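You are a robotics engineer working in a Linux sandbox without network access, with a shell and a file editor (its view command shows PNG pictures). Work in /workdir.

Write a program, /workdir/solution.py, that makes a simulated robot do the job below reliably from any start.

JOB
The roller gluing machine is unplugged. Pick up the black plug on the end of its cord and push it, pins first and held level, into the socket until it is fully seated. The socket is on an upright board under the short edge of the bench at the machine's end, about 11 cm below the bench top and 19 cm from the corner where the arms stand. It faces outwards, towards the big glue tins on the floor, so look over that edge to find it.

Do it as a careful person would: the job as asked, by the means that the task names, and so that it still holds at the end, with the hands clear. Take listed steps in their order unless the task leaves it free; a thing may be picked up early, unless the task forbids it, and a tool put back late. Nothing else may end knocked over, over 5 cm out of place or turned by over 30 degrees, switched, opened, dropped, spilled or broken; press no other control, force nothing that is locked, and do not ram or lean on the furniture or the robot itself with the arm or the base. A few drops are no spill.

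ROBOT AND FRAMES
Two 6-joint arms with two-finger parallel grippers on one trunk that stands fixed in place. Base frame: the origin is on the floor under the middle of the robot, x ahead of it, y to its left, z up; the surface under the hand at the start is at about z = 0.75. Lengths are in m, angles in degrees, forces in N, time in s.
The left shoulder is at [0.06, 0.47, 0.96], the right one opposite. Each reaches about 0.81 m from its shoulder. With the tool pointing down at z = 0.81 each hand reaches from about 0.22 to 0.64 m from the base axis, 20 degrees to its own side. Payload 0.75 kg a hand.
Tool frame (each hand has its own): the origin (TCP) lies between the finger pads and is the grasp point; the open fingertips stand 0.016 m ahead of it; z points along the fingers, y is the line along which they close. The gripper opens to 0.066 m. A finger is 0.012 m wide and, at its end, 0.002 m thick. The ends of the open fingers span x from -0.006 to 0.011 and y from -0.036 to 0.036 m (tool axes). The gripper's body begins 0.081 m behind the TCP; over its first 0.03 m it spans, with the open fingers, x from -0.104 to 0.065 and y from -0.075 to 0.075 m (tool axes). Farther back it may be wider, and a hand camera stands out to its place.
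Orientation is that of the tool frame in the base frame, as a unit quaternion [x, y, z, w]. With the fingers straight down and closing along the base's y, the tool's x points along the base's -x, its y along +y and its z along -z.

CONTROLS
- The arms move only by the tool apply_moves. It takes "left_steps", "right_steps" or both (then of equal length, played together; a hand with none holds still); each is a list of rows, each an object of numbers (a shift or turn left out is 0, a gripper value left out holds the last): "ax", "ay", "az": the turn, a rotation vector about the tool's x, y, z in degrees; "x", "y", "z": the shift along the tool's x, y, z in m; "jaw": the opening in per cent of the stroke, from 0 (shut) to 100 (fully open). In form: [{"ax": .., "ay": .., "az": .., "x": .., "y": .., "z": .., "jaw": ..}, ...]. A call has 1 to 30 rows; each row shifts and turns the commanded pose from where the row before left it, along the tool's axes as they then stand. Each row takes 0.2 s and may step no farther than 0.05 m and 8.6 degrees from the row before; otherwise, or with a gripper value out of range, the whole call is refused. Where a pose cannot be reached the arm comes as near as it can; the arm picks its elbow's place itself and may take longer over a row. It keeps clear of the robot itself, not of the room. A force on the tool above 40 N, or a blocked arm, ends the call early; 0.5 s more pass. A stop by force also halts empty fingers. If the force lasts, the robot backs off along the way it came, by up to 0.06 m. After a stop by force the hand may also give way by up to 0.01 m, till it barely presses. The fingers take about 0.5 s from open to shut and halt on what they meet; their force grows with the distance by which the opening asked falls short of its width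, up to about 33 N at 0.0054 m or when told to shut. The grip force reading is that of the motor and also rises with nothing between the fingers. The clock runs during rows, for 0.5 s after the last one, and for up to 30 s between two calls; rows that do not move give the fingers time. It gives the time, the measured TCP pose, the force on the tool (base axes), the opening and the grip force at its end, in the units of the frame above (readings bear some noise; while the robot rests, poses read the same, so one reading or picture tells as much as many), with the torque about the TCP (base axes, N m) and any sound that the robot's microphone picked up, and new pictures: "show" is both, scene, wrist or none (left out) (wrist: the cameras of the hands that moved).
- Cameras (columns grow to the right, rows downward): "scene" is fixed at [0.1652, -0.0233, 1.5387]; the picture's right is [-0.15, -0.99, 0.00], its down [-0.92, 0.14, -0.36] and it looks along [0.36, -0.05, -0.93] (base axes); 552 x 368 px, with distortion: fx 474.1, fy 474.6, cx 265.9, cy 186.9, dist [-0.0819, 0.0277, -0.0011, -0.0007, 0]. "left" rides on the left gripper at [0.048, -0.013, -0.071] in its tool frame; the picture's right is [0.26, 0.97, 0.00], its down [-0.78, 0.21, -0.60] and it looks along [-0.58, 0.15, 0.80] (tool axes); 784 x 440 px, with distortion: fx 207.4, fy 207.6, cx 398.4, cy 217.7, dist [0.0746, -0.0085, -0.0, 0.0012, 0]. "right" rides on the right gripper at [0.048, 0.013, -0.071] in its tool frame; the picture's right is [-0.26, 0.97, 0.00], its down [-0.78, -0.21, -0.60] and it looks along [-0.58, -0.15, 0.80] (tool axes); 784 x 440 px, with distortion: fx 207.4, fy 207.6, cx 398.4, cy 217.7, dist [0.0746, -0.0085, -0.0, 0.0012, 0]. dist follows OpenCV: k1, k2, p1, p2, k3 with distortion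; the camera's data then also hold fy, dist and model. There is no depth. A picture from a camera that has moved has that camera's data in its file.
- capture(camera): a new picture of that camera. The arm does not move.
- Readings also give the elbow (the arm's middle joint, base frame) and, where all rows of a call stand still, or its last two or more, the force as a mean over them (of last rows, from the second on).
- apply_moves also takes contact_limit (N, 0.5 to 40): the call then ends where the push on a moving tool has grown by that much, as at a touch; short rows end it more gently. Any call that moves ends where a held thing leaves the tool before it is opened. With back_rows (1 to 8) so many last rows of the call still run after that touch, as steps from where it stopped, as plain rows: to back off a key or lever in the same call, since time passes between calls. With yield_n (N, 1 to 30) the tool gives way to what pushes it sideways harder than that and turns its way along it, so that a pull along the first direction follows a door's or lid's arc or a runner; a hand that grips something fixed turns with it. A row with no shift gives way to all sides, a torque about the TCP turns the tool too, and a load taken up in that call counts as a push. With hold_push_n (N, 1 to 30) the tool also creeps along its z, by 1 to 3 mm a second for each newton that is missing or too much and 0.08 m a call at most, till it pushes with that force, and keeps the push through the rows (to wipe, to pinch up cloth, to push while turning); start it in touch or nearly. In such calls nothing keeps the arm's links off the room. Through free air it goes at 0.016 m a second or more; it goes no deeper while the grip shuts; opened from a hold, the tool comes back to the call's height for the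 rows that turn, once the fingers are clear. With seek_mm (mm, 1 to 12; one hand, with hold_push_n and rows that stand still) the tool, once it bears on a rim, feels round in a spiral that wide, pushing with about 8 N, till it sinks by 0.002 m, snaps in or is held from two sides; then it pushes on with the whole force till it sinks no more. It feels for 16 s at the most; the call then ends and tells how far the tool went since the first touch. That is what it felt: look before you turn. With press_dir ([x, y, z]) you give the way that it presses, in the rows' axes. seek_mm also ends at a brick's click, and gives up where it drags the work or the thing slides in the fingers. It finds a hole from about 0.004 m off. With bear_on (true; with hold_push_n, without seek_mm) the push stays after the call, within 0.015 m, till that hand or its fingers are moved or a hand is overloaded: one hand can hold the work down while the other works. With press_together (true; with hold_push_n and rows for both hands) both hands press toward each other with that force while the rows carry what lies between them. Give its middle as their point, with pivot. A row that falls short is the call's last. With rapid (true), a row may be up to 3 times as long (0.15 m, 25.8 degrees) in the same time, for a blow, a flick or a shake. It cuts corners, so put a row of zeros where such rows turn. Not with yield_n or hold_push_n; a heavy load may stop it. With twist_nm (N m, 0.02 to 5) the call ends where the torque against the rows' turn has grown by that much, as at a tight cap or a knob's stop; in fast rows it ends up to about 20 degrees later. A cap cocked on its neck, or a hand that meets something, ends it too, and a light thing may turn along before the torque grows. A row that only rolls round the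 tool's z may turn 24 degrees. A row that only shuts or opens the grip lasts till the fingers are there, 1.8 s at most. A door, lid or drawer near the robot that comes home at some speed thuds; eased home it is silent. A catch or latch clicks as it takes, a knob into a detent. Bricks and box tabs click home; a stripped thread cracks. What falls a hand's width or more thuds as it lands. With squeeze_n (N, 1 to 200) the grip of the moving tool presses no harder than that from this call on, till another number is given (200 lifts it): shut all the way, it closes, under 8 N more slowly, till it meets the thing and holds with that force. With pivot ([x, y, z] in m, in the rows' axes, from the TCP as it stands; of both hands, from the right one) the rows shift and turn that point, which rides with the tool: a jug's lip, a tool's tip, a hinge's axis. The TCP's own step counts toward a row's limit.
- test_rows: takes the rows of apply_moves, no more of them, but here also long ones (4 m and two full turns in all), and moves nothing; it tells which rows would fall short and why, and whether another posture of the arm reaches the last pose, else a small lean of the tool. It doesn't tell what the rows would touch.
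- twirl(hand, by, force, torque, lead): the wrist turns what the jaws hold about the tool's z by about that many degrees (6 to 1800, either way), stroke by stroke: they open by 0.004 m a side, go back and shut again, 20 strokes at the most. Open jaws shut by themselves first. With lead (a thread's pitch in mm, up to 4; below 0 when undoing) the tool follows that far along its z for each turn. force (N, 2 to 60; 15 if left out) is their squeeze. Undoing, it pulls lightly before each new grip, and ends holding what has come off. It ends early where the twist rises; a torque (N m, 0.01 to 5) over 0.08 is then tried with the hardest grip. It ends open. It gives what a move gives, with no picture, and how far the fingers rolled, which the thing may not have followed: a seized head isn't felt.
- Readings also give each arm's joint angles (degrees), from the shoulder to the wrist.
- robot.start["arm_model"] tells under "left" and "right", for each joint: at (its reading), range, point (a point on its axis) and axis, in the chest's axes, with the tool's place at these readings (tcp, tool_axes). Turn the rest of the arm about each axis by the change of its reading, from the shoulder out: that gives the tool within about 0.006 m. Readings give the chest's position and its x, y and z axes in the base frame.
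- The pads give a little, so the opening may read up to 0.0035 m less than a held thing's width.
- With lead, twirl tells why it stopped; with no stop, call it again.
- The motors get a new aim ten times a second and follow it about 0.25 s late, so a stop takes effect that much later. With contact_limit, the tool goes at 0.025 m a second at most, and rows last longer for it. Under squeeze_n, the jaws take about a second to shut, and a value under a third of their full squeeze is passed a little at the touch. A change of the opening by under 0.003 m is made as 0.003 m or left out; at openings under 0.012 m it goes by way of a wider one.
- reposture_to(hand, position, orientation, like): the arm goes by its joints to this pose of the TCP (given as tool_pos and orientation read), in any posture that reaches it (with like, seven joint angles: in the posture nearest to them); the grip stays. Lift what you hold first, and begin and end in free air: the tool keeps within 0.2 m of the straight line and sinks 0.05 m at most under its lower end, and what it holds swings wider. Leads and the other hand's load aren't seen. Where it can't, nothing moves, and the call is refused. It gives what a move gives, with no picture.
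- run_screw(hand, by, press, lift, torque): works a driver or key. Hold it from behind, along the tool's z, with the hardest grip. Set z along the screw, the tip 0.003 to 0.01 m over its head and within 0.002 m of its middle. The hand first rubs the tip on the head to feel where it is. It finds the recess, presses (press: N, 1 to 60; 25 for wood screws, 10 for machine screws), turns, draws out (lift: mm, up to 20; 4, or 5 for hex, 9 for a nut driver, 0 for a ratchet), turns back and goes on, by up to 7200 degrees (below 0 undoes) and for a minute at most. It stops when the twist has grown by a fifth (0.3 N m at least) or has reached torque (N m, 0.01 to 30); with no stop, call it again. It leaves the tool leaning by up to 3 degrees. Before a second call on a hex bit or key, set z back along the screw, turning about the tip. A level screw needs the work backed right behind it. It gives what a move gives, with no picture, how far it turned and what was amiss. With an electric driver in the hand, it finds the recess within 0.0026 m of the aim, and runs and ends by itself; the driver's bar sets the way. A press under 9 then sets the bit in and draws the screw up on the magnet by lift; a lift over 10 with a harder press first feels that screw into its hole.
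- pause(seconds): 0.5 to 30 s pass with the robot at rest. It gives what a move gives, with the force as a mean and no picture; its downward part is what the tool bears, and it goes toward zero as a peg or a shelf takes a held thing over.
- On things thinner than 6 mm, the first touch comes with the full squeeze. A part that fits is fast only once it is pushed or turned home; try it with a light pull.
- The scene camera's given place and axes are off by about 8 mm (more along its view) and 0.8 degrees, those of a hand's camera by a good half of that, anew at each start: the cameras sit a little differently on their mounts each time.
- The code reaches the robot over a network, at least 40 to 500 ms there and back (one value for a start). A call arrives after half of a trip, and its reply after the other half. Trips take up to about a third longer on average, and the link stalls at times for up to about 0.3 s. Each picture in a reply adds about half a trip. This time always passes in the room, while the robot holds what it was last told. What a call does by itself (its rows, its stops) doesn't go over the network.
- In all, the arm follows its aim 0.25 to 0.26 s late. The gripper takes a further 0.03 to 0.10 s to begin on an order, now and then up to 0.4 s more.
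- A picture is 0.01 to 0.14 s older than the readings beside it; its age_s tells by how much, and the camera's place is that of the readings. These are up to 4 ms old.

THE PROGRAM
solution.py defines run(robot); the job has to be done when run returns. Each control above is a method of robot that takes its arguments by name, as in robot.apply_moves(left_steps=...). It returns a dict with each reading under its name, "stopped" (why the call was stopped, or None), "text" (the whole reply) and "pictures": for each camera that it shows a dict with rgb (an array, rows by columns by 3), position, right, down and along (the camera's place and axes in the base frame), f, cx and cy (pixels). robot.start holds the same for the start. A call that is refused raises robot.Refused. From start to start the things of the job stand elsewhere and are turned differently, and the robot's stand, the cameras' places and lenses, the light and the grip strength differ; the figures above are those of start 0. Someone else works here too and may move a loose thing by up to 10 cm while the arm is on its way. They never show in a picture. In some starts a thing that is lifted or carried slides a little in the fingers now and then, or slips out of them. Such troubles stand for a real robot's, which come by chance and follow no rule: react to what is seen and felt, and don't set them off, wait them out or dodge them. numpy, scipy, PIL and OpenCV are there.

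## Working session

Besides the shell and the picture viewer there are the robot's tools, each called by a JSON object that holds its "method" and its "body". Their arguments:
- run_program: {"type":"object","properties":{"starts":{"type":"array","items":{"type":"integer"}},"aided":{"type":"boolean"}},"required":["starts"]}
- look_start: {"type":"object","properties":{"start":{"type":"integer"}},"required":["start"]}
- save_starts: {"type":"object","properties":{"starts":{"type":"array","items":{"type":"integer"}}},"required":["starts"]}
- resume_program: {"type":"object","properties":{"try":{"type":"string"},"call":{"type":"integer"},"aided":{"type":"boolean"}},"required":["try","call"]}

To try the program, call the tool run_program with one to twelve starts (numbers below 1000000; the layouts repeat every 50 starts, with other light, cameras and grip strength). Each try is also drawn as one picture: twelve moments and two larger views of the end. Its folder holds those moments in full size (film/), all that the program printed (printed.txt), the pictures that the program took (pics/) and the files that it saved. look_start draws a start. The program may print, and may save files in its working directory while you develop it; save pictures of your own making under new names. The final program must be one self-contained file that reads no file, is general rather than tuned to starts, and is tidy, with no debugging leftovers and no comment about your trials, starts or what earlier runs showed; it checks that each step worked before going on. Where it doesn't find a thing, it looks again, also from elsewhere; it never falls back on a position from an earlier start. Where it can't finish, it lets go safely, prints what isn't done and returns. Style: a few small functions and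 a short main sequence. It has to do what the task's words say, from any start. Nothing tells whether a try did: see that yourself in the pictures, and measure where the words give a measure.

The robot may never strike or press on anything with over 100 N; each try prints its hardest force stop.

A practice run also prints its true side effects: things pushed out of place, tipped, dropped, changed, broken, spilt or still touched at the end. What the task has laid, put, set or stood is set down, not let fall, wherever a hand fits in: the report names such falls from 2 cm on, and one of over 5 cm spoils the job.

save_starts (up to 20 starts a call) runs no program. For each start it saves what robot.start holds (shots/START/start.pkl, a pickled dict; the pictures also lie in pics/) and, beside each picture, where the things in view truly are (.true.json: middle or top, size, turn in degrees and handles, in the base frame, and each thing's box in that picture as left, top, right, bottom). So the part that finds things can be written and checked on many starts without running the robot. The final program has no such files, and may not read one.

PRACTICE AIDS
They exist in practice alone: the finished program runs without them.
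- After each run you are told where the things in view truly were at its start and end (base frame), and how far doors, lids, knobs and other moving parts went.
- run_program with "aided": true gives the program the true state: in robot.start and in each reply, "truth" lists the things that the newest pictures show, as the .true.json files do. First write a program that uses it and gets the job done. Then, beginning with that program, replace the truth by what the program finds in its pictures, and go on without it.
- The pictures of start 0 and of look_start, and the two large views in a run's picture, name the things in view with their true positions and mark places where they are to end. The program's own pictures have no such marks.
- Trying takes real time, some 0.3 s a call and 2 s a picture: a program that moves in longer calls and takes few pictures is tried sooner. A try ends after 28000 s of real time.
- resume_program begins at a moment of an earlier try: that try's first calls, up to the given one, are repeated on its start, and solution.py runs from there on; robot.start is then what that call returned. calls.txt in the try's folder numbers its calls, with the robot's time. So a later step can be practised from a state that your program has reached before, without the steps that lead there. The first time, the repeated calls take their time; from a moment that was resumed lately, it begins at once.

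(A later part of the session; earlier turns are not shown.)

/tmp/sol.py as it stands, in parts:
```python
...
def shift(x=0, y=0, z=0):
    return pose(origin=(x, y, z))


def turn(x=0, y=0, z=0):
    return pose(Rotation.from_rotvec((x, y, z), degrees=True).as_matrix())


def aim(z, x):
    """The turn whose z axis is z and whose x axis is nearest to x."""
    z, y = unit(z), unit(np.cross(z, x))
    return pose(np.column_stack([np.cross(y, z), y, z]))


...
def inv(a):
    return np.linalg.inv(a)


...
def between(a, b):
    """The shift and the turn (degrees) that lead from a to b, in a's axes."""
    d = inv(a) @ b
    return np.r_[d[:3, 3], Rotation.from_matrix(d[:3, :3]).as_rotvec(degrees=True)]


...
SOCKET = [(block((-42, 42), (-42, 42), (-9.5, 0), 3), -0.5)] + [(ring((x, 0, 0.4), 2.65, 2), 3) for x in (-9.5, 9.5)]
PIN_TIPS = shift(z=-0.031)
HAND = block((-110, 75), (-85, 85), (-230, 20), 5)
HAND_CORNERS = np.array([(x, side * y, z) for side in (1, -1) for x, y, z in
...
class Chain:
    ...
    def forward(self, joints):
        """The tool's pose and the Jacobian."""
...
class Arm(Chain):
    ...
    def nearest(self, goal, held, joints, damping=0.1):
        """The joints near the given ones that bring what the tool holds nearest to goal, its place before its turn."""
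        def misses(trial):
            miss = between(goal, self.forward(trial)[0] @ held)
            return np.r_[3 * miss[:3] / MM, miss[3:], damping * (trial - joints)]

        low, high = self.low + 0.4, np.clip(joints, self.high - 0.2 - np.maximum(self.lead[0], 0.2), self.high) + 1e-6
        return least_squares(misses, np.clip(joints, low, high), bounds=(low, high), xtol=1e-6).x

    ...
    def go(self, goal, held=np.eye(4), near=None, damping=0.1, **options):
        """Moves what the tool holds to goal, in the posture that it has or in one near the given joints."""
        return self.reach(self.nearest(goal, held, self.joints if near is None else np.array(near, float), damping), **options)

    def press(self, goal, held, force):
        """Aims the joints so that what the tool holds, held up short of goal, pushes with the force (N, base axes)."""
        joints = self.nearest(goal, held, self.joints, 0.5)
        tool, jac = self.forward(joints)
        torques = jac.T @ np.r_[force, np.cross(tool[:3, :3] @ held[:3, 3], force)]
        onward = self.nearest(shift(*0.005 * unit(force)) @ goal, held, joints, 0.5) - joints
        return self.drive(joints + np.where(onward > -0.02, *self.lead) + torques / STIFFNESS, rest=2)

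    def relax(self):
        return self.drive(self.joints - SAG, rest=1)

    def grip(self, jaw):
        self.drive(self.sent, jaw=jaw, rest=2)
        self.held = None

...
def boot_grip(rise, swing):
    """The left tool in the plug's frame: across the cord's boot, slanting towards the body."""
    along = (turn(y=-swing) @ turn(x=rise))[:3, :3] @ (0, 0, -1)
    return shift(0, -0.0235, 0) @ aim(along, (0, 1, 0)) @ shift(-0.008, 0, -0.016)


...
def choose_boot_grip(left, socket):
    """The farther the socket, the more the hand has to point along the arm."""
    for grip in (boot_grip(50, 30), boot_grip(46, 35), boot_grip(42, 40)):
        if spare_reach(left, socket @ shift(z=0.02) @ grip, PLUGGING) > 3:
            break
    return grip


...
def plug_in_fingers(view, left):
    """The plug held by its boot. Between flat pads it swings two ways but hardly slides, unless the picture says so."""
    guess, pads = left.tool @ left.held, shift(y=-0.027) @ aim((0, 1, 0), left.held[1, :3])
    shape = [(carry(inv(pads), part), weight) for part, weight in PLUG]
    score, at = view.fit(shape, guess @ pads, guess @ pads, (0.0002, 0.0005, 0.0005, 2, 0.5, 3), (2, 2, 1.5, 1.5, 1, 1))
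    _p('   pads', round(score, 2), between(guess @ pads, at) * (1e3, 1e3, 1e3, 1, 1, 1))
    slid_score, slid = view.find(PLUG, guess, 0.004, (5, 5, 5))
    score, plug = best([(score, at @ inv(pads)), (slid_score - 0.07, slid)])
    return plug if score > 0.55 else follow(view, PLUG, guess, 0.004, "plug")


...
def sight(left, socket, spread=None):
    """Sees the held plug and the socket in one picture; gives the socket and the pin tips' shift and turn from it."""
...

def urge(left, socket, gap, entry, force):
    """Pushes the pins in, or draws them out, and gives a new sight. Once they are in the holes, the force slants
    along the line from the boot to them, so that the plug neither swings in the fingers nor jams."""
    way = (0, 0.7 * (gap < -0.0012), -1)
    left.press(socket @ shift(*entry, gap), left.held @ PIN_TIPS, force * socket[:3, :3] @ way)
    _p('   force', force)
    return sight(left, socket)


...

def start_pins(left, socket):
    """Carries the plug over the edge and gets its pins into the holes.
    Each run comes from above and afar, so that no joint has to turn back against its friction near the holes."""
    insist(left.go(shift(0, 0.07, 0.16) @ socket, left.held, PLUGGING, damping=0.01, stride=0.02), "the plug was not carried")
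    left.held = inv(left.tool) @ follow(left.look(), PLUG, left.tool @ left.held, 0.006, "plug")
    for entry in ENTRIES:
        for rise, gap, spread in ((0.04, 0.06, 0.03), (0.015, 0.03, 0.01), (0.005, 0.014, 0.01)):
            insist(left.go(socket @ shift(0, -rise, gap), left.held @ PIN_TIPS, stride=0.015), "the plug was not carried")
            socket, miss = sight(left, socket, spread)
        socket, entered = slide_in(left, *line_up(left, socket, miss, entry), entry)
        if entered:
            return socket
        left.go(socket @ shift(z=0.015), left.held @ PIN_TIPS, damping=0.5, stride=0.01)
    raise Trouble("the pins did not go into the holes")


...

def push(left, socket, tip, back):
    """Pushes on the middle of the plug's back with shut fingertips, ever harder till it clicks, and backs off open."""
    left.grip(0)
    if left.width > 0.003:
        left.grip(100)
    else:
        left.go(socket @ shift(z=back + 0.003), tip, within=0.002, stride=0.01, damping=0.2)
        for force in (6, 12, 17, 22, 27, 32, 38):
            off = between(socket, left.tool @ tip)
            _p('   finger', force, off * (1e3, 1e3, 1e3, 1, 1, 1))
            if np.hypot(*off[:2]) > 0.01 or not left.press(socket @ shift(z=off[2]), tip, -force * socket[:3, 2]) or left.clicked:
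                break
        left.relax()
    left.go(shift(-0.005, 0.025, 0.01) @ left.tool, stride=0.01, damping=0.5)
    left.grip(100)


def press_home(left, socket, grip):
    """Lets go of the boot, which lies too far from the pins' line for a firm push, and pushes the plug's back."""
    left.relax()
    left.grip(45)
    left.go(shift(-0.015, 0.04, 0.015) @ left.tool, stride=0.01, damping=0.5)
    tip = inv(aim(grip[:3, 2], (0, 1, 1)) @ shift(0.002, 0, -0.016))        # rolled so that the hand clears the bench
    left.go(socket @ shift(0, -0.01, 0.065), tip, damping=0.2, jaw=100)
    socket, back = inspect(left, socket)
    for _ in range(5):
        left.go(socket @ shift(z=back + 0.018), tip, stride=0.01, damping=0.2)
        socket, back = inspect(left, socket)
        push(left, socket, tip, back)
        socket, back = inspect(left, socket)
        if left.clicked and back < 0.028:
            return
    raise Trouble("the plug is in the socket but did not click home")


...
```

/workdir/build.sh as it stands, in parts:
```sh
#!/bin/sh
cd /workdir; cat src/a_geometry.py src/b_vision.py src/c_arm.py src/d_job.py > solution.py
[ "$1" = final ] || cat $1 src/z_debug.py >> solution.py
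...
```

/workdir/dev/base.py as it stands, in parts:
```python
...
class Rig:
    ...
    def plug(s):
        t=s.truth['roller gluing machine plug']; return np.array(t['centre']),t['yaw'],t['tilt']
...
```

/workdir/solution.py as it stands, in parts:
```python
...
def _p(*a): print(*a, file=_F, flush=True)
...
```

```bash
cd /workdir && cp -r src src_036 && python - <<'E'
import re
p='src/d_job.py'; s=open(p).read()
old=s[s.index('def urge('):s.index('def start_pins(')]
new='''def urge(left, socket, miss, entry, force):
    """Pushes the pins in, or draws them out, and gives a new sight. Once they are in the holes, the plug rolls
    between the pads as they guide it: the hand then keeps the boot behind them and pushes along the line to them."""
    if miss[2] > -0.0012:
        left.press(socket @ shift(*entry, miss[2]), left.held @ PIN_TIPS, -force * socket[:3, 2])
    else:
        way = (socket @ turn(y=miss[4]))[:3, :3] @ (0, 0.7, -1)
        left.press(socket @ shift(*miss[:3]) @ inv(PIN_TIPS) @ GRIPPED, left.held @ turn(y=-miss[4]) @ GRIPPED, force * way)
    _p('   force', force)
    return sight(left, socket)


def slide_in(left, socket, miss, entry):
    """Pushes ever harder, and draws back if that fails; gives the socket, and whether the pins now bear the plug."""
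    for force in (3, 5, 7, 9, 11, 13, 15, 18):
        if miss[2] > -0.009 and (force <= 7 or miss[2] < -0.003):
            socket, miss = urge(left, socket, miss, entry, force)
    for force in (-3, -6, -9, -12) if miss[2] > -0.0065 else ():
        if miss[2] < -0.003:
            socket, miss = urge(left, socket, miss, entry, force)
    return socket, miss[2] < -0.004


'''
s=s.replace(old,new)
s=s.replace("shift(y=-0.027) @ aim((0, 1, 0), left.held[1, :3])","GRIPPED @ aim((0, 1, 0), left.held[1, :3])")
s=s.replace("boot_grip(42, 40)","boot_grip(43, 43)")
old=s[s.index('def push('):s.index('def press_home(')]
new='''def push(left, socket, tip, back):
    """Pushes on the plug's back with shut fingertips, as near its middle as the arm reaches,
    ever harder till it clicks, and backs off open."""
    farthest = left.forward(left.nearest(socket @ shift(z=0.02), tip, left.joints, 0.2))[0] @ tip
    spot = socket @ shift(*np.clip(between(socket, farthest)[:2], -0.009, 0.009))
    _p('   spot', between(socket, spot)[:2] * 1000)
    left.grip(0)
    if left.width > 0.003:
        left.grip(100)
    else:
        left.go(spot @ shift(z=back + 0.003), tip, within=0.002, stride=0.01, damping=0.2)
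        for force in (6, 12, 17, 22, 27, 32, 38):
            off = between(spot, left.tool @ tip)
            _p('   finger', force, off * (1e3, 1e3, 1e3, 1, 1, 1))
            if np.hypot(*off[:2]) > 0.01 or not left.press(spot @ shift(z=off[2]), tip, -force * spot[:3, 2]) or left.clicked:
                break
        left.relax()
    left.go(shift(-0.005, 0.025, 0.01) @ left.tool, stride=0.01, damping=0.5)
    left.grip(100)


'''
s=s.replace(old,new)
open(p,'w').write(s)
p='src/a_geometry.py'; s=open(p).read()
s=s.replace("PIN_TIPS = shift(z=-0.031)\n","PIN_TIPS, GRIPPED = shift(z=-0.031), shift(y=-0.027)\n")
open(p,'w').write(s)
p='src/c_arm.py'; s=open(p).read()
s=s.replace("self.high - 0.2 - np.maximum(self.lead[0], 0.2)","self.high - 0.05 - np.maximum(self.lead[0], 0.2)")
open(p,'w').write(s)
E
./build.sh final && cp solution.py /tmp/sol.py && ./build.sh && cat dev/far.py && python dev/far.py 2>&1 | tail -30
```

```text
import sys,pickle,numpy as np
sys.path.insert(0,'/tmp'); from sol import *
np.set_printoptions(precision=1,suppress=True,linewidth=200)
class R: pass
def arm(n):
    r=R(); r.start=pickle.load(open(f'shots/{n}/start.pkl','rb')); return Arm(r,'left')
def sock(p,e): return pose(Rotation.from_euler('ZXY',e,degrees=True).as_matrix(),np.array(p)*MM)
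for n,first,near in ((9,sock((500.4,-57.1,642.7),(-112.2,-87,-107.2)),sock((518.9,-54.9,637.8),(-63.3,-86.2,-56.8))),(29,sock((554.1,-32.2,647.7),(160,-88.4,156.4)),sock((539.7,-35.1,646),(140.6,-87.3,138.1)))):
    L=arm(n); print(n,'range',L.high, 'chosen',between(np.eye(4),choose_boot_grip(L,first))[:3]*1000,choose_boot_grip(L,first)[:3,2]*10)
    for rise in (50,46,42,38):
        row=[]
        for swing in (30,35,40,45,50,55):
            g=boot_grip(rise,swing)
            q=L.solve(near@shift(z=0.021)@g,np.array(PLUGGING,float)); q1=L.solve(first@shift(z=0.02)@g,np.array(PLUGGING,float))
            row.append(f"{q[1]:5.1f} j5 {q[4]:4.0f} ({q1[1]:5.1f})" if q is not None and q1 is not None else ' '*21)
        print(rise,' | '.join(row))
    print([ (g,boot_grip(*g)[:3,2]*10) for g in ((50,30),(46,35),(42,40))])
    for rise in (46,44,42,40,38):
        row=[];q=np.array(PLUGGING,float)
        for swing in (30,35,40,43,46,49):
            q=L.solve(near@shift(z=0.021)@boot_grip(rise,swing),q); row.append(f"{q[1]:5.1f} {q[3]:4.0f} {q[4]:3.0f} {q[5]:4.0f}")
        print(rise,' | '.join(row))
9 range [175.  70. 178. 175. 126. 175.] chosen [ -4.3 -40.3   4.6] [ 5.   6.8 -5.3]
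50  72.0 j5   21 ( 68.4) |  71.2 j5   18 ( 67.8) |  70.8 j5   15 ( 67.5) |  70.6 j5   14 ( 67.4) |  70.7 j5   14 ( 67.5) |  71.0 j5  -16 ( 67.8)
46  71.1 j5   17 ( 68.0) |  70.4 j5   12 ( 67.4) |  69.9 j5    9 ( 67.1) |  69.7 j5    6 ( 66.9) |  69.8 j5   -8 ( 67.1) |  70.2 j5  -11 ( 67.4)
42  70.8 j5   15 ( 68.0) |  70.0 j5   10 ( 67.4) |  69.6 j5    5 ( 67.1) |  69.4 j5    1 ( 67.0) |  69.5 j5   -4 ( 67.1) |  69.9 j5   -9 ( 67.5)
38  70.9 j5   16 ( 68.4) |  70.1 j5   12 ( 67.8) |  69.7 j5    9 ( 67.5) |  69.5 j5    7 ( 67.4) |  69.7 j5    9 ( 67.5) |  70.0 j5  -12 ( 67.9)
[((50, 30), array([ 3.2,  7.7, -5.6])), ((46, 35), array([ 4. ,  7.2, -5.7])), ((42, 40), array([ 4.8,  6.7, -5.7]))]
46  71.1   49  17  -67 |  70.4   44  12  -58 |  69.9   31   9  -40 |  69.8   15   7  -22 |  69.7   -8   6    3 |  69.8  -29   7   28
44  70.9   60  16  -78 |  70.1   60  11  -73 |  69.7   51   6  -61 |  69.6   33   4  -40 |  69.5  -13   3    9 |  69.6  -52   4   50
42  70.8   73  15  -91 |  70.0   78  10  -92 |  69.6   86   5  -95 |  69.4   97   2 -104 |  69.4   34  -1  -39 |  69.5   76  -3  -78
40  70.8   85  15 -103 |  70.0   97  11 -111 |  69.6  118   6 -127 |  69.5  144   5 -151 |  69.4  184   4 -188 |  69.5  217   5 -219
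38  70.9   97  16 -115 |  70.1  112  12 -126 |  69.7  136   9 -146 |  69.6  156   8 -164 |  69.5  180   7 -185 |  69.6  203   8 -205
29 range [175.  70. 178. 175. 126. 175.] chosen [ -4.3 -40.3   4.6] [ 5.   6.8 -5.3]
50  70.5 j5   21 ( 71.9) |  69.8 j5   18 ( 71.2) |  69.4 j5   15 ( 70.9) |  69.3 j5   15 ( 70.8) |  69.5 j5   16 ( 71.1) |  69.9 j5   18 ( 71.7)
46  69.6 j5   16 ( 70.8) |  68.9 j5   12 ( 70.2) |  68.5 j5    9 ( 69.8) |  68.4 j5    7 ( 69.8) |  68.6 j5    9 ( 70.0) |  69.0 j5  -13 ( 70.6)
42  69.2 j5   14 ( 70.3) |  68.5 j5    9 ( 69.7) |  68.1 j5    5 ( 69.3) |  68.0 j5   -0 ( 69.3) |  68.2 j5   -5 ( 69.5) |  68.6 j5  -10 ( 70.1)
38  69.3 j5   16 ( 70.3) |  68.6 j5   11 ( 69.6) |  68.2 j5    8 ( 69.3) |  68.1 j5    6 ( 69.2) |  68.2 j5   -8 ( 69.5) |  68.6 j5  -12 ( 70.0)
[((50, 30), array([ 3.2,  7.7, -5.6])), ((46, 35), array([ 4. ,  7.2, -5.7])), ((42, 40), array([ 4.8,  6.7, -5.7]))]
46  69.6   55  16  -64 |  68.9   48  12  -53 |  68.5   31   9  -32 |  68.4   14   8  -12 |  68.4   -6   8   11 |  68.5  -23   9   30
44  69.3   67  15  -76 |  68.7   64  10  -69 |  68.3   50   6  -50 |  68.2   25   4  -23 |  68.2  -14   4   19 |  68.3  -40   6   47
42  69.2   81  14  -90 |  68.5   84   9  -89 |  68.1   86   5  -87 |  68.0   81   2  -79 |  68.0  112  -1 -107 |  68.1  103  -4  -96
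40  69.2   94  15 -103 |  68.5  104  10 -109 |  68.1  124   6 -125 |  68.0  154   4 -152 |  68.0  206   3 -201 |  68.1  241   5 -233
38  69.3  106  16 -115 |  68.6  121  11 -126 |  68.2  145   8 -145 |  68.1  167   7 -165 |  68.1  194   7 -190 |  68.2  219   8 -212
```

{"method": "run_program", "body": {"starts": [9,29,59,79,109,129], "aided": true}}

```text
start 9: the program ran to its end; ended at 152 s after 109 calls; force stops 0; side effects: none; picture: runs/037_start9/film.png
truly, at the start (base frame, m): roller gluing machine plug middle [0.523, -0.135, 0.771], turned -85.0 degrees; socket middle [0.53, -0.052, 0.64], turned -180.0 degrees; wooden mallet middle [0.795, -0.366, 0.804], turned 151.0 degrees
truly, at the end (base frame, m): roller gluing machine plug middle [0.53, -0.037, 0.64], turned 1.0 degrees; socket middle [0.53, -0.052, 0.64], turned -180.0 degrees; roller gluing machine cord middle [0.658, -0.028, 0.686]; white work tray middle [0.665, -0.435, 0.765], turned 90.0 degrees; rubber band tin middle [0.766, -0.244, 0.769], turned 105.0 degrees; wooden mallet middle [0.795, -0.366, 0.804], turned 151.0 degrees; batch card middle [0.652, -0.62, 0.759], turned 99.0 degrees; glued block of batch cards middle [0.648, -0.625, 0.755], turned 92.0 degrees
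The plug is seated in the socket.

start 29: the program ran to its end; ended at 521 s after 286 calls; force stops 2, the hardest at 40 N; side effects: none; picture: runs/037_start29/film.png
truly, at the start (base frame, m): roller gluing machine plug middle [0.557, -0.243, 0.771], turned 115.0 degrees; socket middle [0.53, -0.052, 0.64], turned -180.0 degrees; wooden mallet middle [0.794, -0.366, 0.804], turned 151.0 degrees; white work tray middle [0.665, -0.435, 0.765], turned 90.0 degrees; tangle of rubber bands middle [0.759, -0.335, 0.769], turned 105.0 degrees; tangle of rubber bands middle [0.737, -0.254, 0.769], turned 105.0 degrees; batch card middle [0.652, -0.62, 0.759], turned 99.0 degrees; glued block of batch cards middle [0.648, -0.625, 0.755], turned 92.0 degrees; tangle of rubber bands middle [0.715, -0.17, 0.769], turned 105.0 degrees
truly, at the end (base frame, m): roller gluing machine plug middle [0.442, -0.101, 0.771], turned 173.0 degrees; socket middle [0.53, -0.052, 0.64], turned -180.0 degrees; white work tray middle [0.665, -0.435, 0.765], turned 90.0 degrees; wooden mallet middle [0.794, -0.366, 0.804], turned 151.0 degrees; batch card middle [0.652, -0.62, 0.759], turned 99.0 degrees; glued block of batch cards middle [0.648, -0.625, 0.755], turned 92.0 degrees
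truly, parts that move: roller head turns from 0 (shut) to 9 (open) degrees: -0 at the start, -0 to -0 on the way, -0 at the end
Once more: the pins did not go into the holes.
Once more: the plug is not where it should be.
Once more: the plug is out of reach.
Once more: the plug is out of reach.
Once more: the plug is out of reach.
The plug is not seated: the plug is out of reach.

start 59: the program ran to its end; ended at 146 s after 83 calls; force stops 0; side effects: none; picture: runs/037_start59/film.png
truly, at the start (base frame, m): roller gluing machine plug middle [0.523, -0.135, 0.771], turned -85.0 degrees; socket middle [0.53, -0.052, 0.64], turned -180.0 degrees; wooden mallet middle [0.795, -0.366, 0.804], turned 151.0 degrees; tangle of rubber bands middle [0.715, -0.17, 0.769], turned 105.0 degrees; tangle of rubber bands middle [0.738, -0.253, 0.769], turned 105.0 degrees; white work tray middle [0.665, -0.435, 0.765], turned 90.0 degrees
truly, at the end (base frame, m): roller gluing machine plug middle [0.53, -0.038, 0.64], turned 1.0 degrees; socket middle [0.53, -0.052, 0.64], turned -180.0 degrees; roller gluing machine cord middle [0.66, -0.028, 0.686]; tangle of rubber bands middle [0.715, -0.17, 0.769], turned 105.0 degrees; white work tray middle [0.665, -0.435, 0.765], turned 90.0 degrees; rubber band tin middle [0.766, -0.244, 0.769], turned 105.0 degrees; wooden mallet middle [0.795, -0.366, 0.804], turned 151.0 degrees; batch card middle [0.652, -0.62, 0.759], turned 99.0 degrees; glued block of batch cards middle [0.648, -0.625, 0.755], turned 92.0 degrees
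The plug is seated in the socket.

start 79: the program ran to its end; ended at 160 s after 101 calls; force stops 0; side effects: none; picture: runs/037_start79/film.png
truly, at the start (base frame, m): roller gluing machine plug middle [0.557, -0.243, 0.771], turned 115.0 degrees; socket middle [0.53, -0.052, 0.64], turned -180.0 degrees; wooden mallet middle [0.795, -0.366, 0.804], turned 151.0 degrees
truly, at the end (base frame, m): roller gluing machine plug middle [0.53, -0.038, 0.64], turned 0.0 degrees; socket middle [0.53, -0.052, 0.64], turned -180.0 degrees; tangle of rubber bands middle [0.715, -0.17, 0.769], turned 105.0 degrees; roller gluing machine cord middle [0.752, -0.037, 0.579]; tangle of rubber bands middle [0.773, -0.155, 0.769], turned 105.0 degrees; tangle of rubber bands middle [0.738, -0.253, 0.769], turned 105.0 degrees; white work tray middle [0.665, -0.435, 0.765], turned 90.0 degrees; rubber band tin middle [0.766, -0.244, 0.769], turned 105.0 degrees; tangle of rubber bands middle [0.795, -0.237, 0.769], turned 105.0 degrees; wooden mallet middle [0.795, -0.366, 0.804], turned 151.0 degrees; batch card middle [0.652, -0.62, 0.759], turned 99.0 degrees; glued block of batch cards middle [0.648, -0.625, 0.755], turned 92.0 degrees
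The plug is seated in the socket.

start 109: the program ran to its end; ended at 165 s after 102 calls; force stops 0; side effects: none; picture: runs/037_start109/film.png
truly, at the start (base frame, m): roller gluing machine plug middle [0.523, -0.136, 0.771], turned -85.0 degrees; socket middle [0.53, -0.052, 0.64], turned -180.0 degrees; wooden mallet middle [0.794, -0.366, 0.804], turned 151.0 degrees; white work tray middle [0.665, -0.435, 0.765], turned 90.0 degrees
truly, at the end (base frame, m): roller gluing machine plug middle [0.53, -0.037, 0.64], turned 1.0 degrees; socket middle [0.53, -0.052, 0.64], turned -180.0 degrees; roller gluing machine cord middle [0.659, -0.028, 0.686]; tangle of rubber bands middle [0.715, -0.17, 0.769], turned 105.0 degrees; tangle of rubber bands middle [0.773, -0.155, 0.769], turned 105.0 degrees; white work tray middle [0.665, -0.435, 0.765], turned 90.0 degrees; tangle of rubber bands middle [0.737, -0.254, 0.769], turned 105.0 degrees; rubber band tin middle [0.766, -0.245, 0.769], turned 105.0 degrees; wooden mallet middle [0.794, -0.366, 0.804], turned 151.0 degrees; batch card middle [0.652, -0.62, 0.759], turned 99.0 degrees; glued block of batch cards middle [0.648, -0.625, 0.755], turned 92.0 degrees
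The plug is seated in the socket.

start 129: the program ran to its end; ended at 206 s after 117 calls; force stops 1, the hardest at 40 N; side effects: none; picture: runs/037_start129/film.png
truly, at the start (base frame, m): roller gluing machine plug middle [0.557, -0.243, 0.771], turned 115.0 degrees; socket middle [0.53, -0.052, 0.64], turned -180.0 degrees; wooden mallet middle [0.794, -0.366, 0.804], turned 151.0 degrees; white work tray middle [0.665, -0.435, 0.765], turned 90.0 degrees; tangle of rubber bands middle [0.737, -0.254, 0.769], turned 105.0 degrees; tangle of rubber bands middle [0.715, -0.17, 0.769], turned 105.0 degrees; tangle of rubber bands middle [0.759, -0.335, 0.769], turned 105.0 degrees; rubber band tin middle [0.766, -0.245, 0.769], turned 105.0 degrees; tangle of rubber bands middle [0.795, -0.237, 0.769], turned 105.0 degrees; tangle of rubber bands middle [0.773, -0.155, 0.769], turned 105.0 degrees; glue pot lid middle [0.82, -0.459, 0.834], turned 90.0 degrees; tangle of rubber bands middle [0.817, -0.319, 0.769], turned 105.0 degrees; glued block of batch cards middle [0.648, -0.625, 0.755], turned 92.0 degrees; yellow pull ring middle [0.771, -0.509, 0.752], turned 98.0 degrees; yellow glue pot middle [0.82, -0.459, 0.793], turned 90.0 degrees
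truly, at the end (base frame, m): roller gluing machine plug middle [0.53, -0.037, 0.64], turned 1.0 degrees; socket middle [0.53, -0.052, 0.64], turned -180.0 degrees; tangle of rubber bands middle [0.715, -0.17, 0.769], turned 105.0 degrees; roller gluing machine cord middle [0.751, -0.038, 0.579]; tangle of rubber bands middle [0.773, -0.155, 0.769], turned 105.0 degrees; white work tray middle [0.665, -0.435, 0.765], turned 90.0 degrees; tangle of rubber bands middle [0.737, -0.254, 0.769], turned 105.0 degrees; rubber band tin middle [0.766, -0.245, 0.769], turned 105.0 degrees; wooden mallet middle [0.794, -0.366, 0.804], turned 151.0 degrees; batch card middle [0.652, -0.62, 0.759], turned 99.0 degrees; glued block of batch cards middle [0.648, -0.625, 0.755], turned 92.0 degrees; tangle of rubber bands middle [0.795, -0.237, 0.769], turned 105.0 degrees
Once more: the plug left the right hand.
The plug is seated in the socket.
```

```bash
cd /workdir && grep -nE "tips|force|TROUBLE|held|!!|finger|spot|grip " runs/037_start29/debug.txt | grep -v "^[0-9]*:c[0-9]" | cut -c1-170 | head -150
```

```text
12:grip [0.  9.4 9.4] [ 0.  -0.5 -0.9] [24.6 36.6 93.4 -0.4 26.3 -0.1] [  28.5   41.2   77.6   33.1   66.1 -106.6] True
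21:  c13 fetch_and_start>pick_up>take>grip right p[ 551.1 -244.2  791.4] q[24.9 37.6 90.3 -1.1 30.4 -0.1] lag[ 0.2  0.5 -0.4 -0.2 -0.1  0.5] w35.0 F[-13.5  -6.1   4.9] {'
38:  c28 fetch_and_start>hand_over>take>grip left p[444.9 -93.6 836.1] q[ 45.4  57.2  57.9  67.8  41.  141.8] lag[-0.  -2.  -0.5 -0.2  0.   0.6] w10.0 F[ 2.3 -1.4 -3.2] {
39:  c29 fetch_and_start>hand_over>grip right p[ 456.7 -143.   830. ] q[  28.6   41.3   77.    32.3   66.2 -106.3] lag[ 0.2  0.3  0.2  0.8 -0.1 -0.3] w66.0 F[-0.4 -0.6 -0
43:   held [ 0.1 -0.7 -1.7  0.  -1.3 -0.5]
50:   tips [ 12.7 -41.5  59.7  -0.3   1.8  -0.2] T59/91
55:   tips [ -0.6 -15.8  28.2  -2.5   0.2   0. ] T28/93
60:   tips [-0.5 -4.2 14.8 -3.   1.  -0.5] T14/93
65:   tips [-0.8  2.4  7.6 -3.1  1.2 -0.6] T7/93
70:   tips [-1.2  3.1  3.7 -3.4  1.  -0.7] T3/94
75:   tips [ 1.6 -0.4  1.6 -3.8  0.9 -1.3] T1/94
80:   tips [ 0.2  1.3 -0.2 -4.   1.  -1.3] T-1/94
82:   force 3
86:   tips [-0.6  1.4 -0.9 -3.8  1.1 -1.4] T-1/94
88:   force 5
92:   tips [-0.6  1.1 -1.2 -3.7  1.  -1.6] T-2/93
94:   force 7
98:   tips [-0.4  0.9 -1.6 -3.4  1.1 -1.6] T-2/93
104:   tips [ -1.4 -39.9  60.8   0.1   0.2   0.4] T60/90
109:   tips [ -1.6 -16.6  28.7  -1.3  -0.3  -0.5] T28/91
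114:   tips [-0.9 -3.7 14.9 -1.6 -0.2 -0.7] T15/92
119:   tips [-2.5  1.6  8.9 -1.7 -0.3 -0.6] T9/92
124:   tips [-3.4  2.9  5.7 -1.8 -0.2 -0.6] T5/92
129:   tips [-1.4  3.4  4.9 -1.9 -0.4 -0.8] T5/92
134:   tips [ 0.4  0.6  3.5 -2.2 -0.4 -1.1] T3/92
139:   tips [ 0.3 -0.2  2.7 -2.4 -0.4 -1.3] T2/92
144:   tips [-1.9  3.8 -0.1 -2.3 -0.4 -1.5] T-1/92
149:   tips [ 1.4  0.8  2.7 -2.4 -0.1 -1.4] T2/92
154:   tips [-0.4  1.8  3.9 -2.2 -0.2 -1.4] T3/92
159:   tips [ 0.3  0.4  3.  -2.1  0.1 -1.6] T2/92
164:   tips [-2.2 -0.1  0.1 -2.2  0.1 -1.5] T-1/92
166:   force 3
170:   tips [-1.4 -0.3 -0.4 -2.1  0.  -1.6] T-1/92
172:   force 5
176:   tips [-1.4 -0.2 -0.5 -1.8  0.2 -1.6] T-1/91
178:   force 7
182:   tips [-1.2 -0.3 -0.5 -1.7 -0.3 -1.5] T-1/91
188:   tips [ -0.6 -40.   61.5   1.2   0.6   1.4] T61/89
193:   tips [ -0.6 -15.7  27.1  -0.2  -0.3   0.3] T26/90
198:   tips [ 0.4 -4.9 11.9 -0.6 -0.5 -0.1] T11/91
203:   tips [-0.8  2.1  5.2 -0.9 -0.5 -0.3] T5/91
208:   tips [ 0.7  1.5  3.6 -1.2 -0.4 -0.5] T3/91
213:   tips [ 0.4  0.1  1.4 -1.4 -0.5 -0.6] T1/91
218:   tips [ 0.9  0.3 -1.3 -1.5 -0.4 -0.9] T-2/91
220:   force 3
224:   tips [ 0.3  0.4 -2.3 -1.6 -0.6 -1. ] T-3/91
226:   force 5
230:   tips [ 0.6  0.3 -3.1 -1.7 -0.9 -1. ] T-3/92
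232:   force 7
236:   tips [ 0.7  0.4 -3.8 -1.7 -1.3 -1. ] T-4/92
238:   force 9
242:   tips [ 0.8  0.5 -3.9 -1.8 -1.5 -0.9] T-4/92
244:   force 11
248:   tips [ 0.8  0.4 -3.9 -1.8 -1.6 -1. ] T-4/92
250:   force 13
254:   tips [ 0.7  0.4 -4.  -2.1 -1.4 -1. ] T-4/92
256:   force 15
260:   tips [ 0.8  0.5 -4.4 -2.2 -1.6 -1. ] T-5/92
261:  !! 117 fetch_and_start>start_pins>slide_in>urge>press>drive stopped in row 3 (left hand): the force on the tool passed its limit at 40 N (the readings are from afte
263:   force 18
267:   tips [ 1.   0.6 -4.4 -2.3 -1.  -0.5] T-5/92
269:   force -3
273:   tips [ 1.3  0.5 -2.7 -1.1  0.4 -0.5] T-3/91
279:   tips [ -1.4 -41.6  63.    2.4   1.2   2.5] T62/88
284:   tips [  1.2 -21.3  26.1   0.9  -0.    1.2] T26/89
289:   tips [ 1.3 -6.2 12.2  0.4  0.1  0.2] T12/90
294:   tips [ 0.2 -2.   6.5  0.1 -0.   0.2] T6/90
299:   tips [-0.1 -0.7  3.2 -0.1 -0.1  0. ] T3/90
304:   tips [-0.1 -0.4  1.3 -0.2 -0.2 -0. ] T1/90
309:   tips [ 2.3  0.4  1.3  0.  -0.2 -0.3] T1/90
314:   tips [-2.5  1.2  1.4  0.3 -0.   0. ] T1/89
319:   tips [ 0.1 -0.5  2.5 -0.2 -0.1  0. ] T2/90
324:   tips [ 0.4 -1.9  0.8 -0.3  0.1 -0.5] T0/90
326:   force 3
330:   tips [ 1.  -2.3  0.3 -0.3  0.2 -0.7] T0/90
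332:   force 5
336:   tips [ 0.8 -2.2  0.4 -0.4  0.2 -0.7] T0/90
338:   force 7
342:   tips [ 0.7 -2.2  0.7 -0.1  0.5 -0.7] T0/90
348:   tips [  1.6 -40.6  59.9   2.4   0.3   2.2] T59/88
353:   tips [  0.4 -15.4  25.2   1.2  -0.3   1. ] T25/89
358:   tips [-1.7 -3.2 13.3  0.6 -0.3  0.6] T13/89
363:   tips [-0.1  1.9  7.4  0.3 -0.3  0.4] T7/90
368:   tips [ 0.7 -0.2  2.8 -0.1 -0.1 -0.2] T2/90
373:   tips [ 1.1  1.7  0.9 -0.2  0.2 -0.4] T0/90
378:   tips [ 0.9  1.7  1.  -0.2  0.3 -0.3] T0/90
383:   tips [ 0.9  2.   1.2 -0.2  0.  -0.3] T0/90
388:   tips [ 1.2  1.7  1.3  0.   0.4 -0.5] T1/90
393:   tips [ 1.   1.8  1.5  0.2  0.6 -0.3] T1/90
398:   tips [ 4.5  1.6  2.7  0.6  0.1 -0.9] T2/89
403:   tips [ 2.5  3.3  3.   0.3 -0.9  0.1] T3/90
408:   tips [-0.6  3.2  2.3  0.4 -0.1  0.2] T2/89
410:   force 3
414:   tips [-0.4  2.7  2.1  0.7  0.7 -0.4] T2/89
416:   force 5
420:   tips [ 0.5  1.9  2.4  1.1  0.9 -1. ] T2/89
422:   force 7
426:   tips [ 0.6  1.8  2.3  1.   0.9 -1. ] T2/89
428:TROUBLE the pins did not go into the holes
433:  c186 fetch_and_start>clear_hands>grip left p[445.1 -98.2 789. ] q[ 45.8  63.5  54.8  71.2  39.4 137. ] lag[-0.   0.3  0.8  0.8 -0.1 -0.8] w28.0 F[-9.6 11.   6.5] {'
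437:  c190 fetch_and_start>clear_hands>grip right p[ 329.5 -450.3 1006. ] q[  3.9 -17.1 118.4   0.4  76.6   3.6] lag[-0. -0.  0.  0. -0. -0.] w66.0 F[-2.1  0.6 -2. ] {'ja
453:grip [-3.3  9.2  9.1] [ 0.2 -0.5 -0.8] [ 34.   67.   31.1 -21.5  70.5  86.5] [  28.5   41.2   77.6   33.1   66.1 -106.6] True
459:TROUBLE the plug is not where it should be
462:  c206 fetch_and_start>clear_hands>grip left p[450.  212.3 908.4] q[  9.4  32.2 103.5  79.2  76.3  81.9] lag[-0.1 -1.1  0.2 -0.4 -0.6  0.2] w29.6 F[12.8 -3.2 -7.7] {'
466:  c210 fetch_and_start>clear_hands>grip right p[ 630.4 -173.7  847.9] q[ 33.7  64.4  26.7 -21.2  76.6  83.7] lag[ 0.  -0.8  1.2  0.3 -0.8  0.4] w66.0 F[-28.3 -18.4  -
468:  !! 212 fetch_and_start>clear_hands>reach>lead_to>drive stopped in row 3 (right hand): the force on the tool passed its limit at 40 N (the readings are from after th
483:TROUBLE the plug is out of reach
486:  c224 fetch_and_start>clear_hands>grip left p[447.7 221.8 886.7] q[  8.8  32.9 104.3  75.9  73.5  82.4] lag[ 0.  -1.8  0.5  0.2  0.4 -0. ] w29.6 F[14.1 -2.  -8.9] {'
490:  c228 fetch_and_start>clear_hands>grip right p[ 364.2 -268.4  884.7] q[ 30.9   1.  127.4   8.8  33.  -20.8] lag[ 0.2 -3.8  0.7 -0.4 -0.4  1. ] w66.0 F[12.5  9.1 -2.5
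509:TROUBLE the plug is out of reach
512:  c243 fetch_and_start>clear_hands>grip left p[446.1 227.7 892. ] q[  7.8  32.4 104.8  75.9  75.1  82. ] lag[ 0.2 -1.7 -0.1  0.3  0.4  0.3] w29.6 F[10.7 -1.7 -9.3] {'
516:  c247 fetch_and_start>clear_hands>grip right p[ 501.9 -156.1  881.4] q[ 33.9  30.2  83.3   5.5  47.8 -14.6] lag[ 0.4 -2.  -0.3 -0.4 -0.   0.7] w66.0 F[-16.8 -12.1  -
532:TROUBLE the plug is out of reach
535:  c260 fetch_and_start>clear_hands>grip left p[446.  222.4 889.8] q[  8.6  32.8 104.4  76.3  74.7  81.8] lag[ 0.  -2.   0.3  0.4  0.3  0.5] w29.6 F[12.7 -2.9 -9.1] {'
539:  c264 fetch_and_start>clear_hands>grip right p[ 361.2 -267.   886.5] q[ 31.5   0.3 127.8   8.4  32.8 -19.7] lag[-0.3 -3.3  0.4  0.  -0.5 -0.1] w66.0 F[13.2  8.8 -2.8
558:TROUBLE the plug is out of reach
561:  c279 clear_hands>grip left p[446.  222.8 889.4] q[  8.5  33.1 104.3  76.4  75.1  81.1] lag[-0.  -1.9  0.5  0.3  0.2  0.4] w29.6 F[12.3 -3.2 -9.4] {'jaw': 45, 'rest'
565:  c283 clear_hands>grip right p[ 500.8 -156.3  879.7] q[ 34.1  30.1  83.7   5.1  47.4 -14.1] lag[ 0.2 -2.3 -0.5 -0.   0.5  0.2] w66.0 F[-16.7 -12.2  -0.8] {'jaw': 100
```

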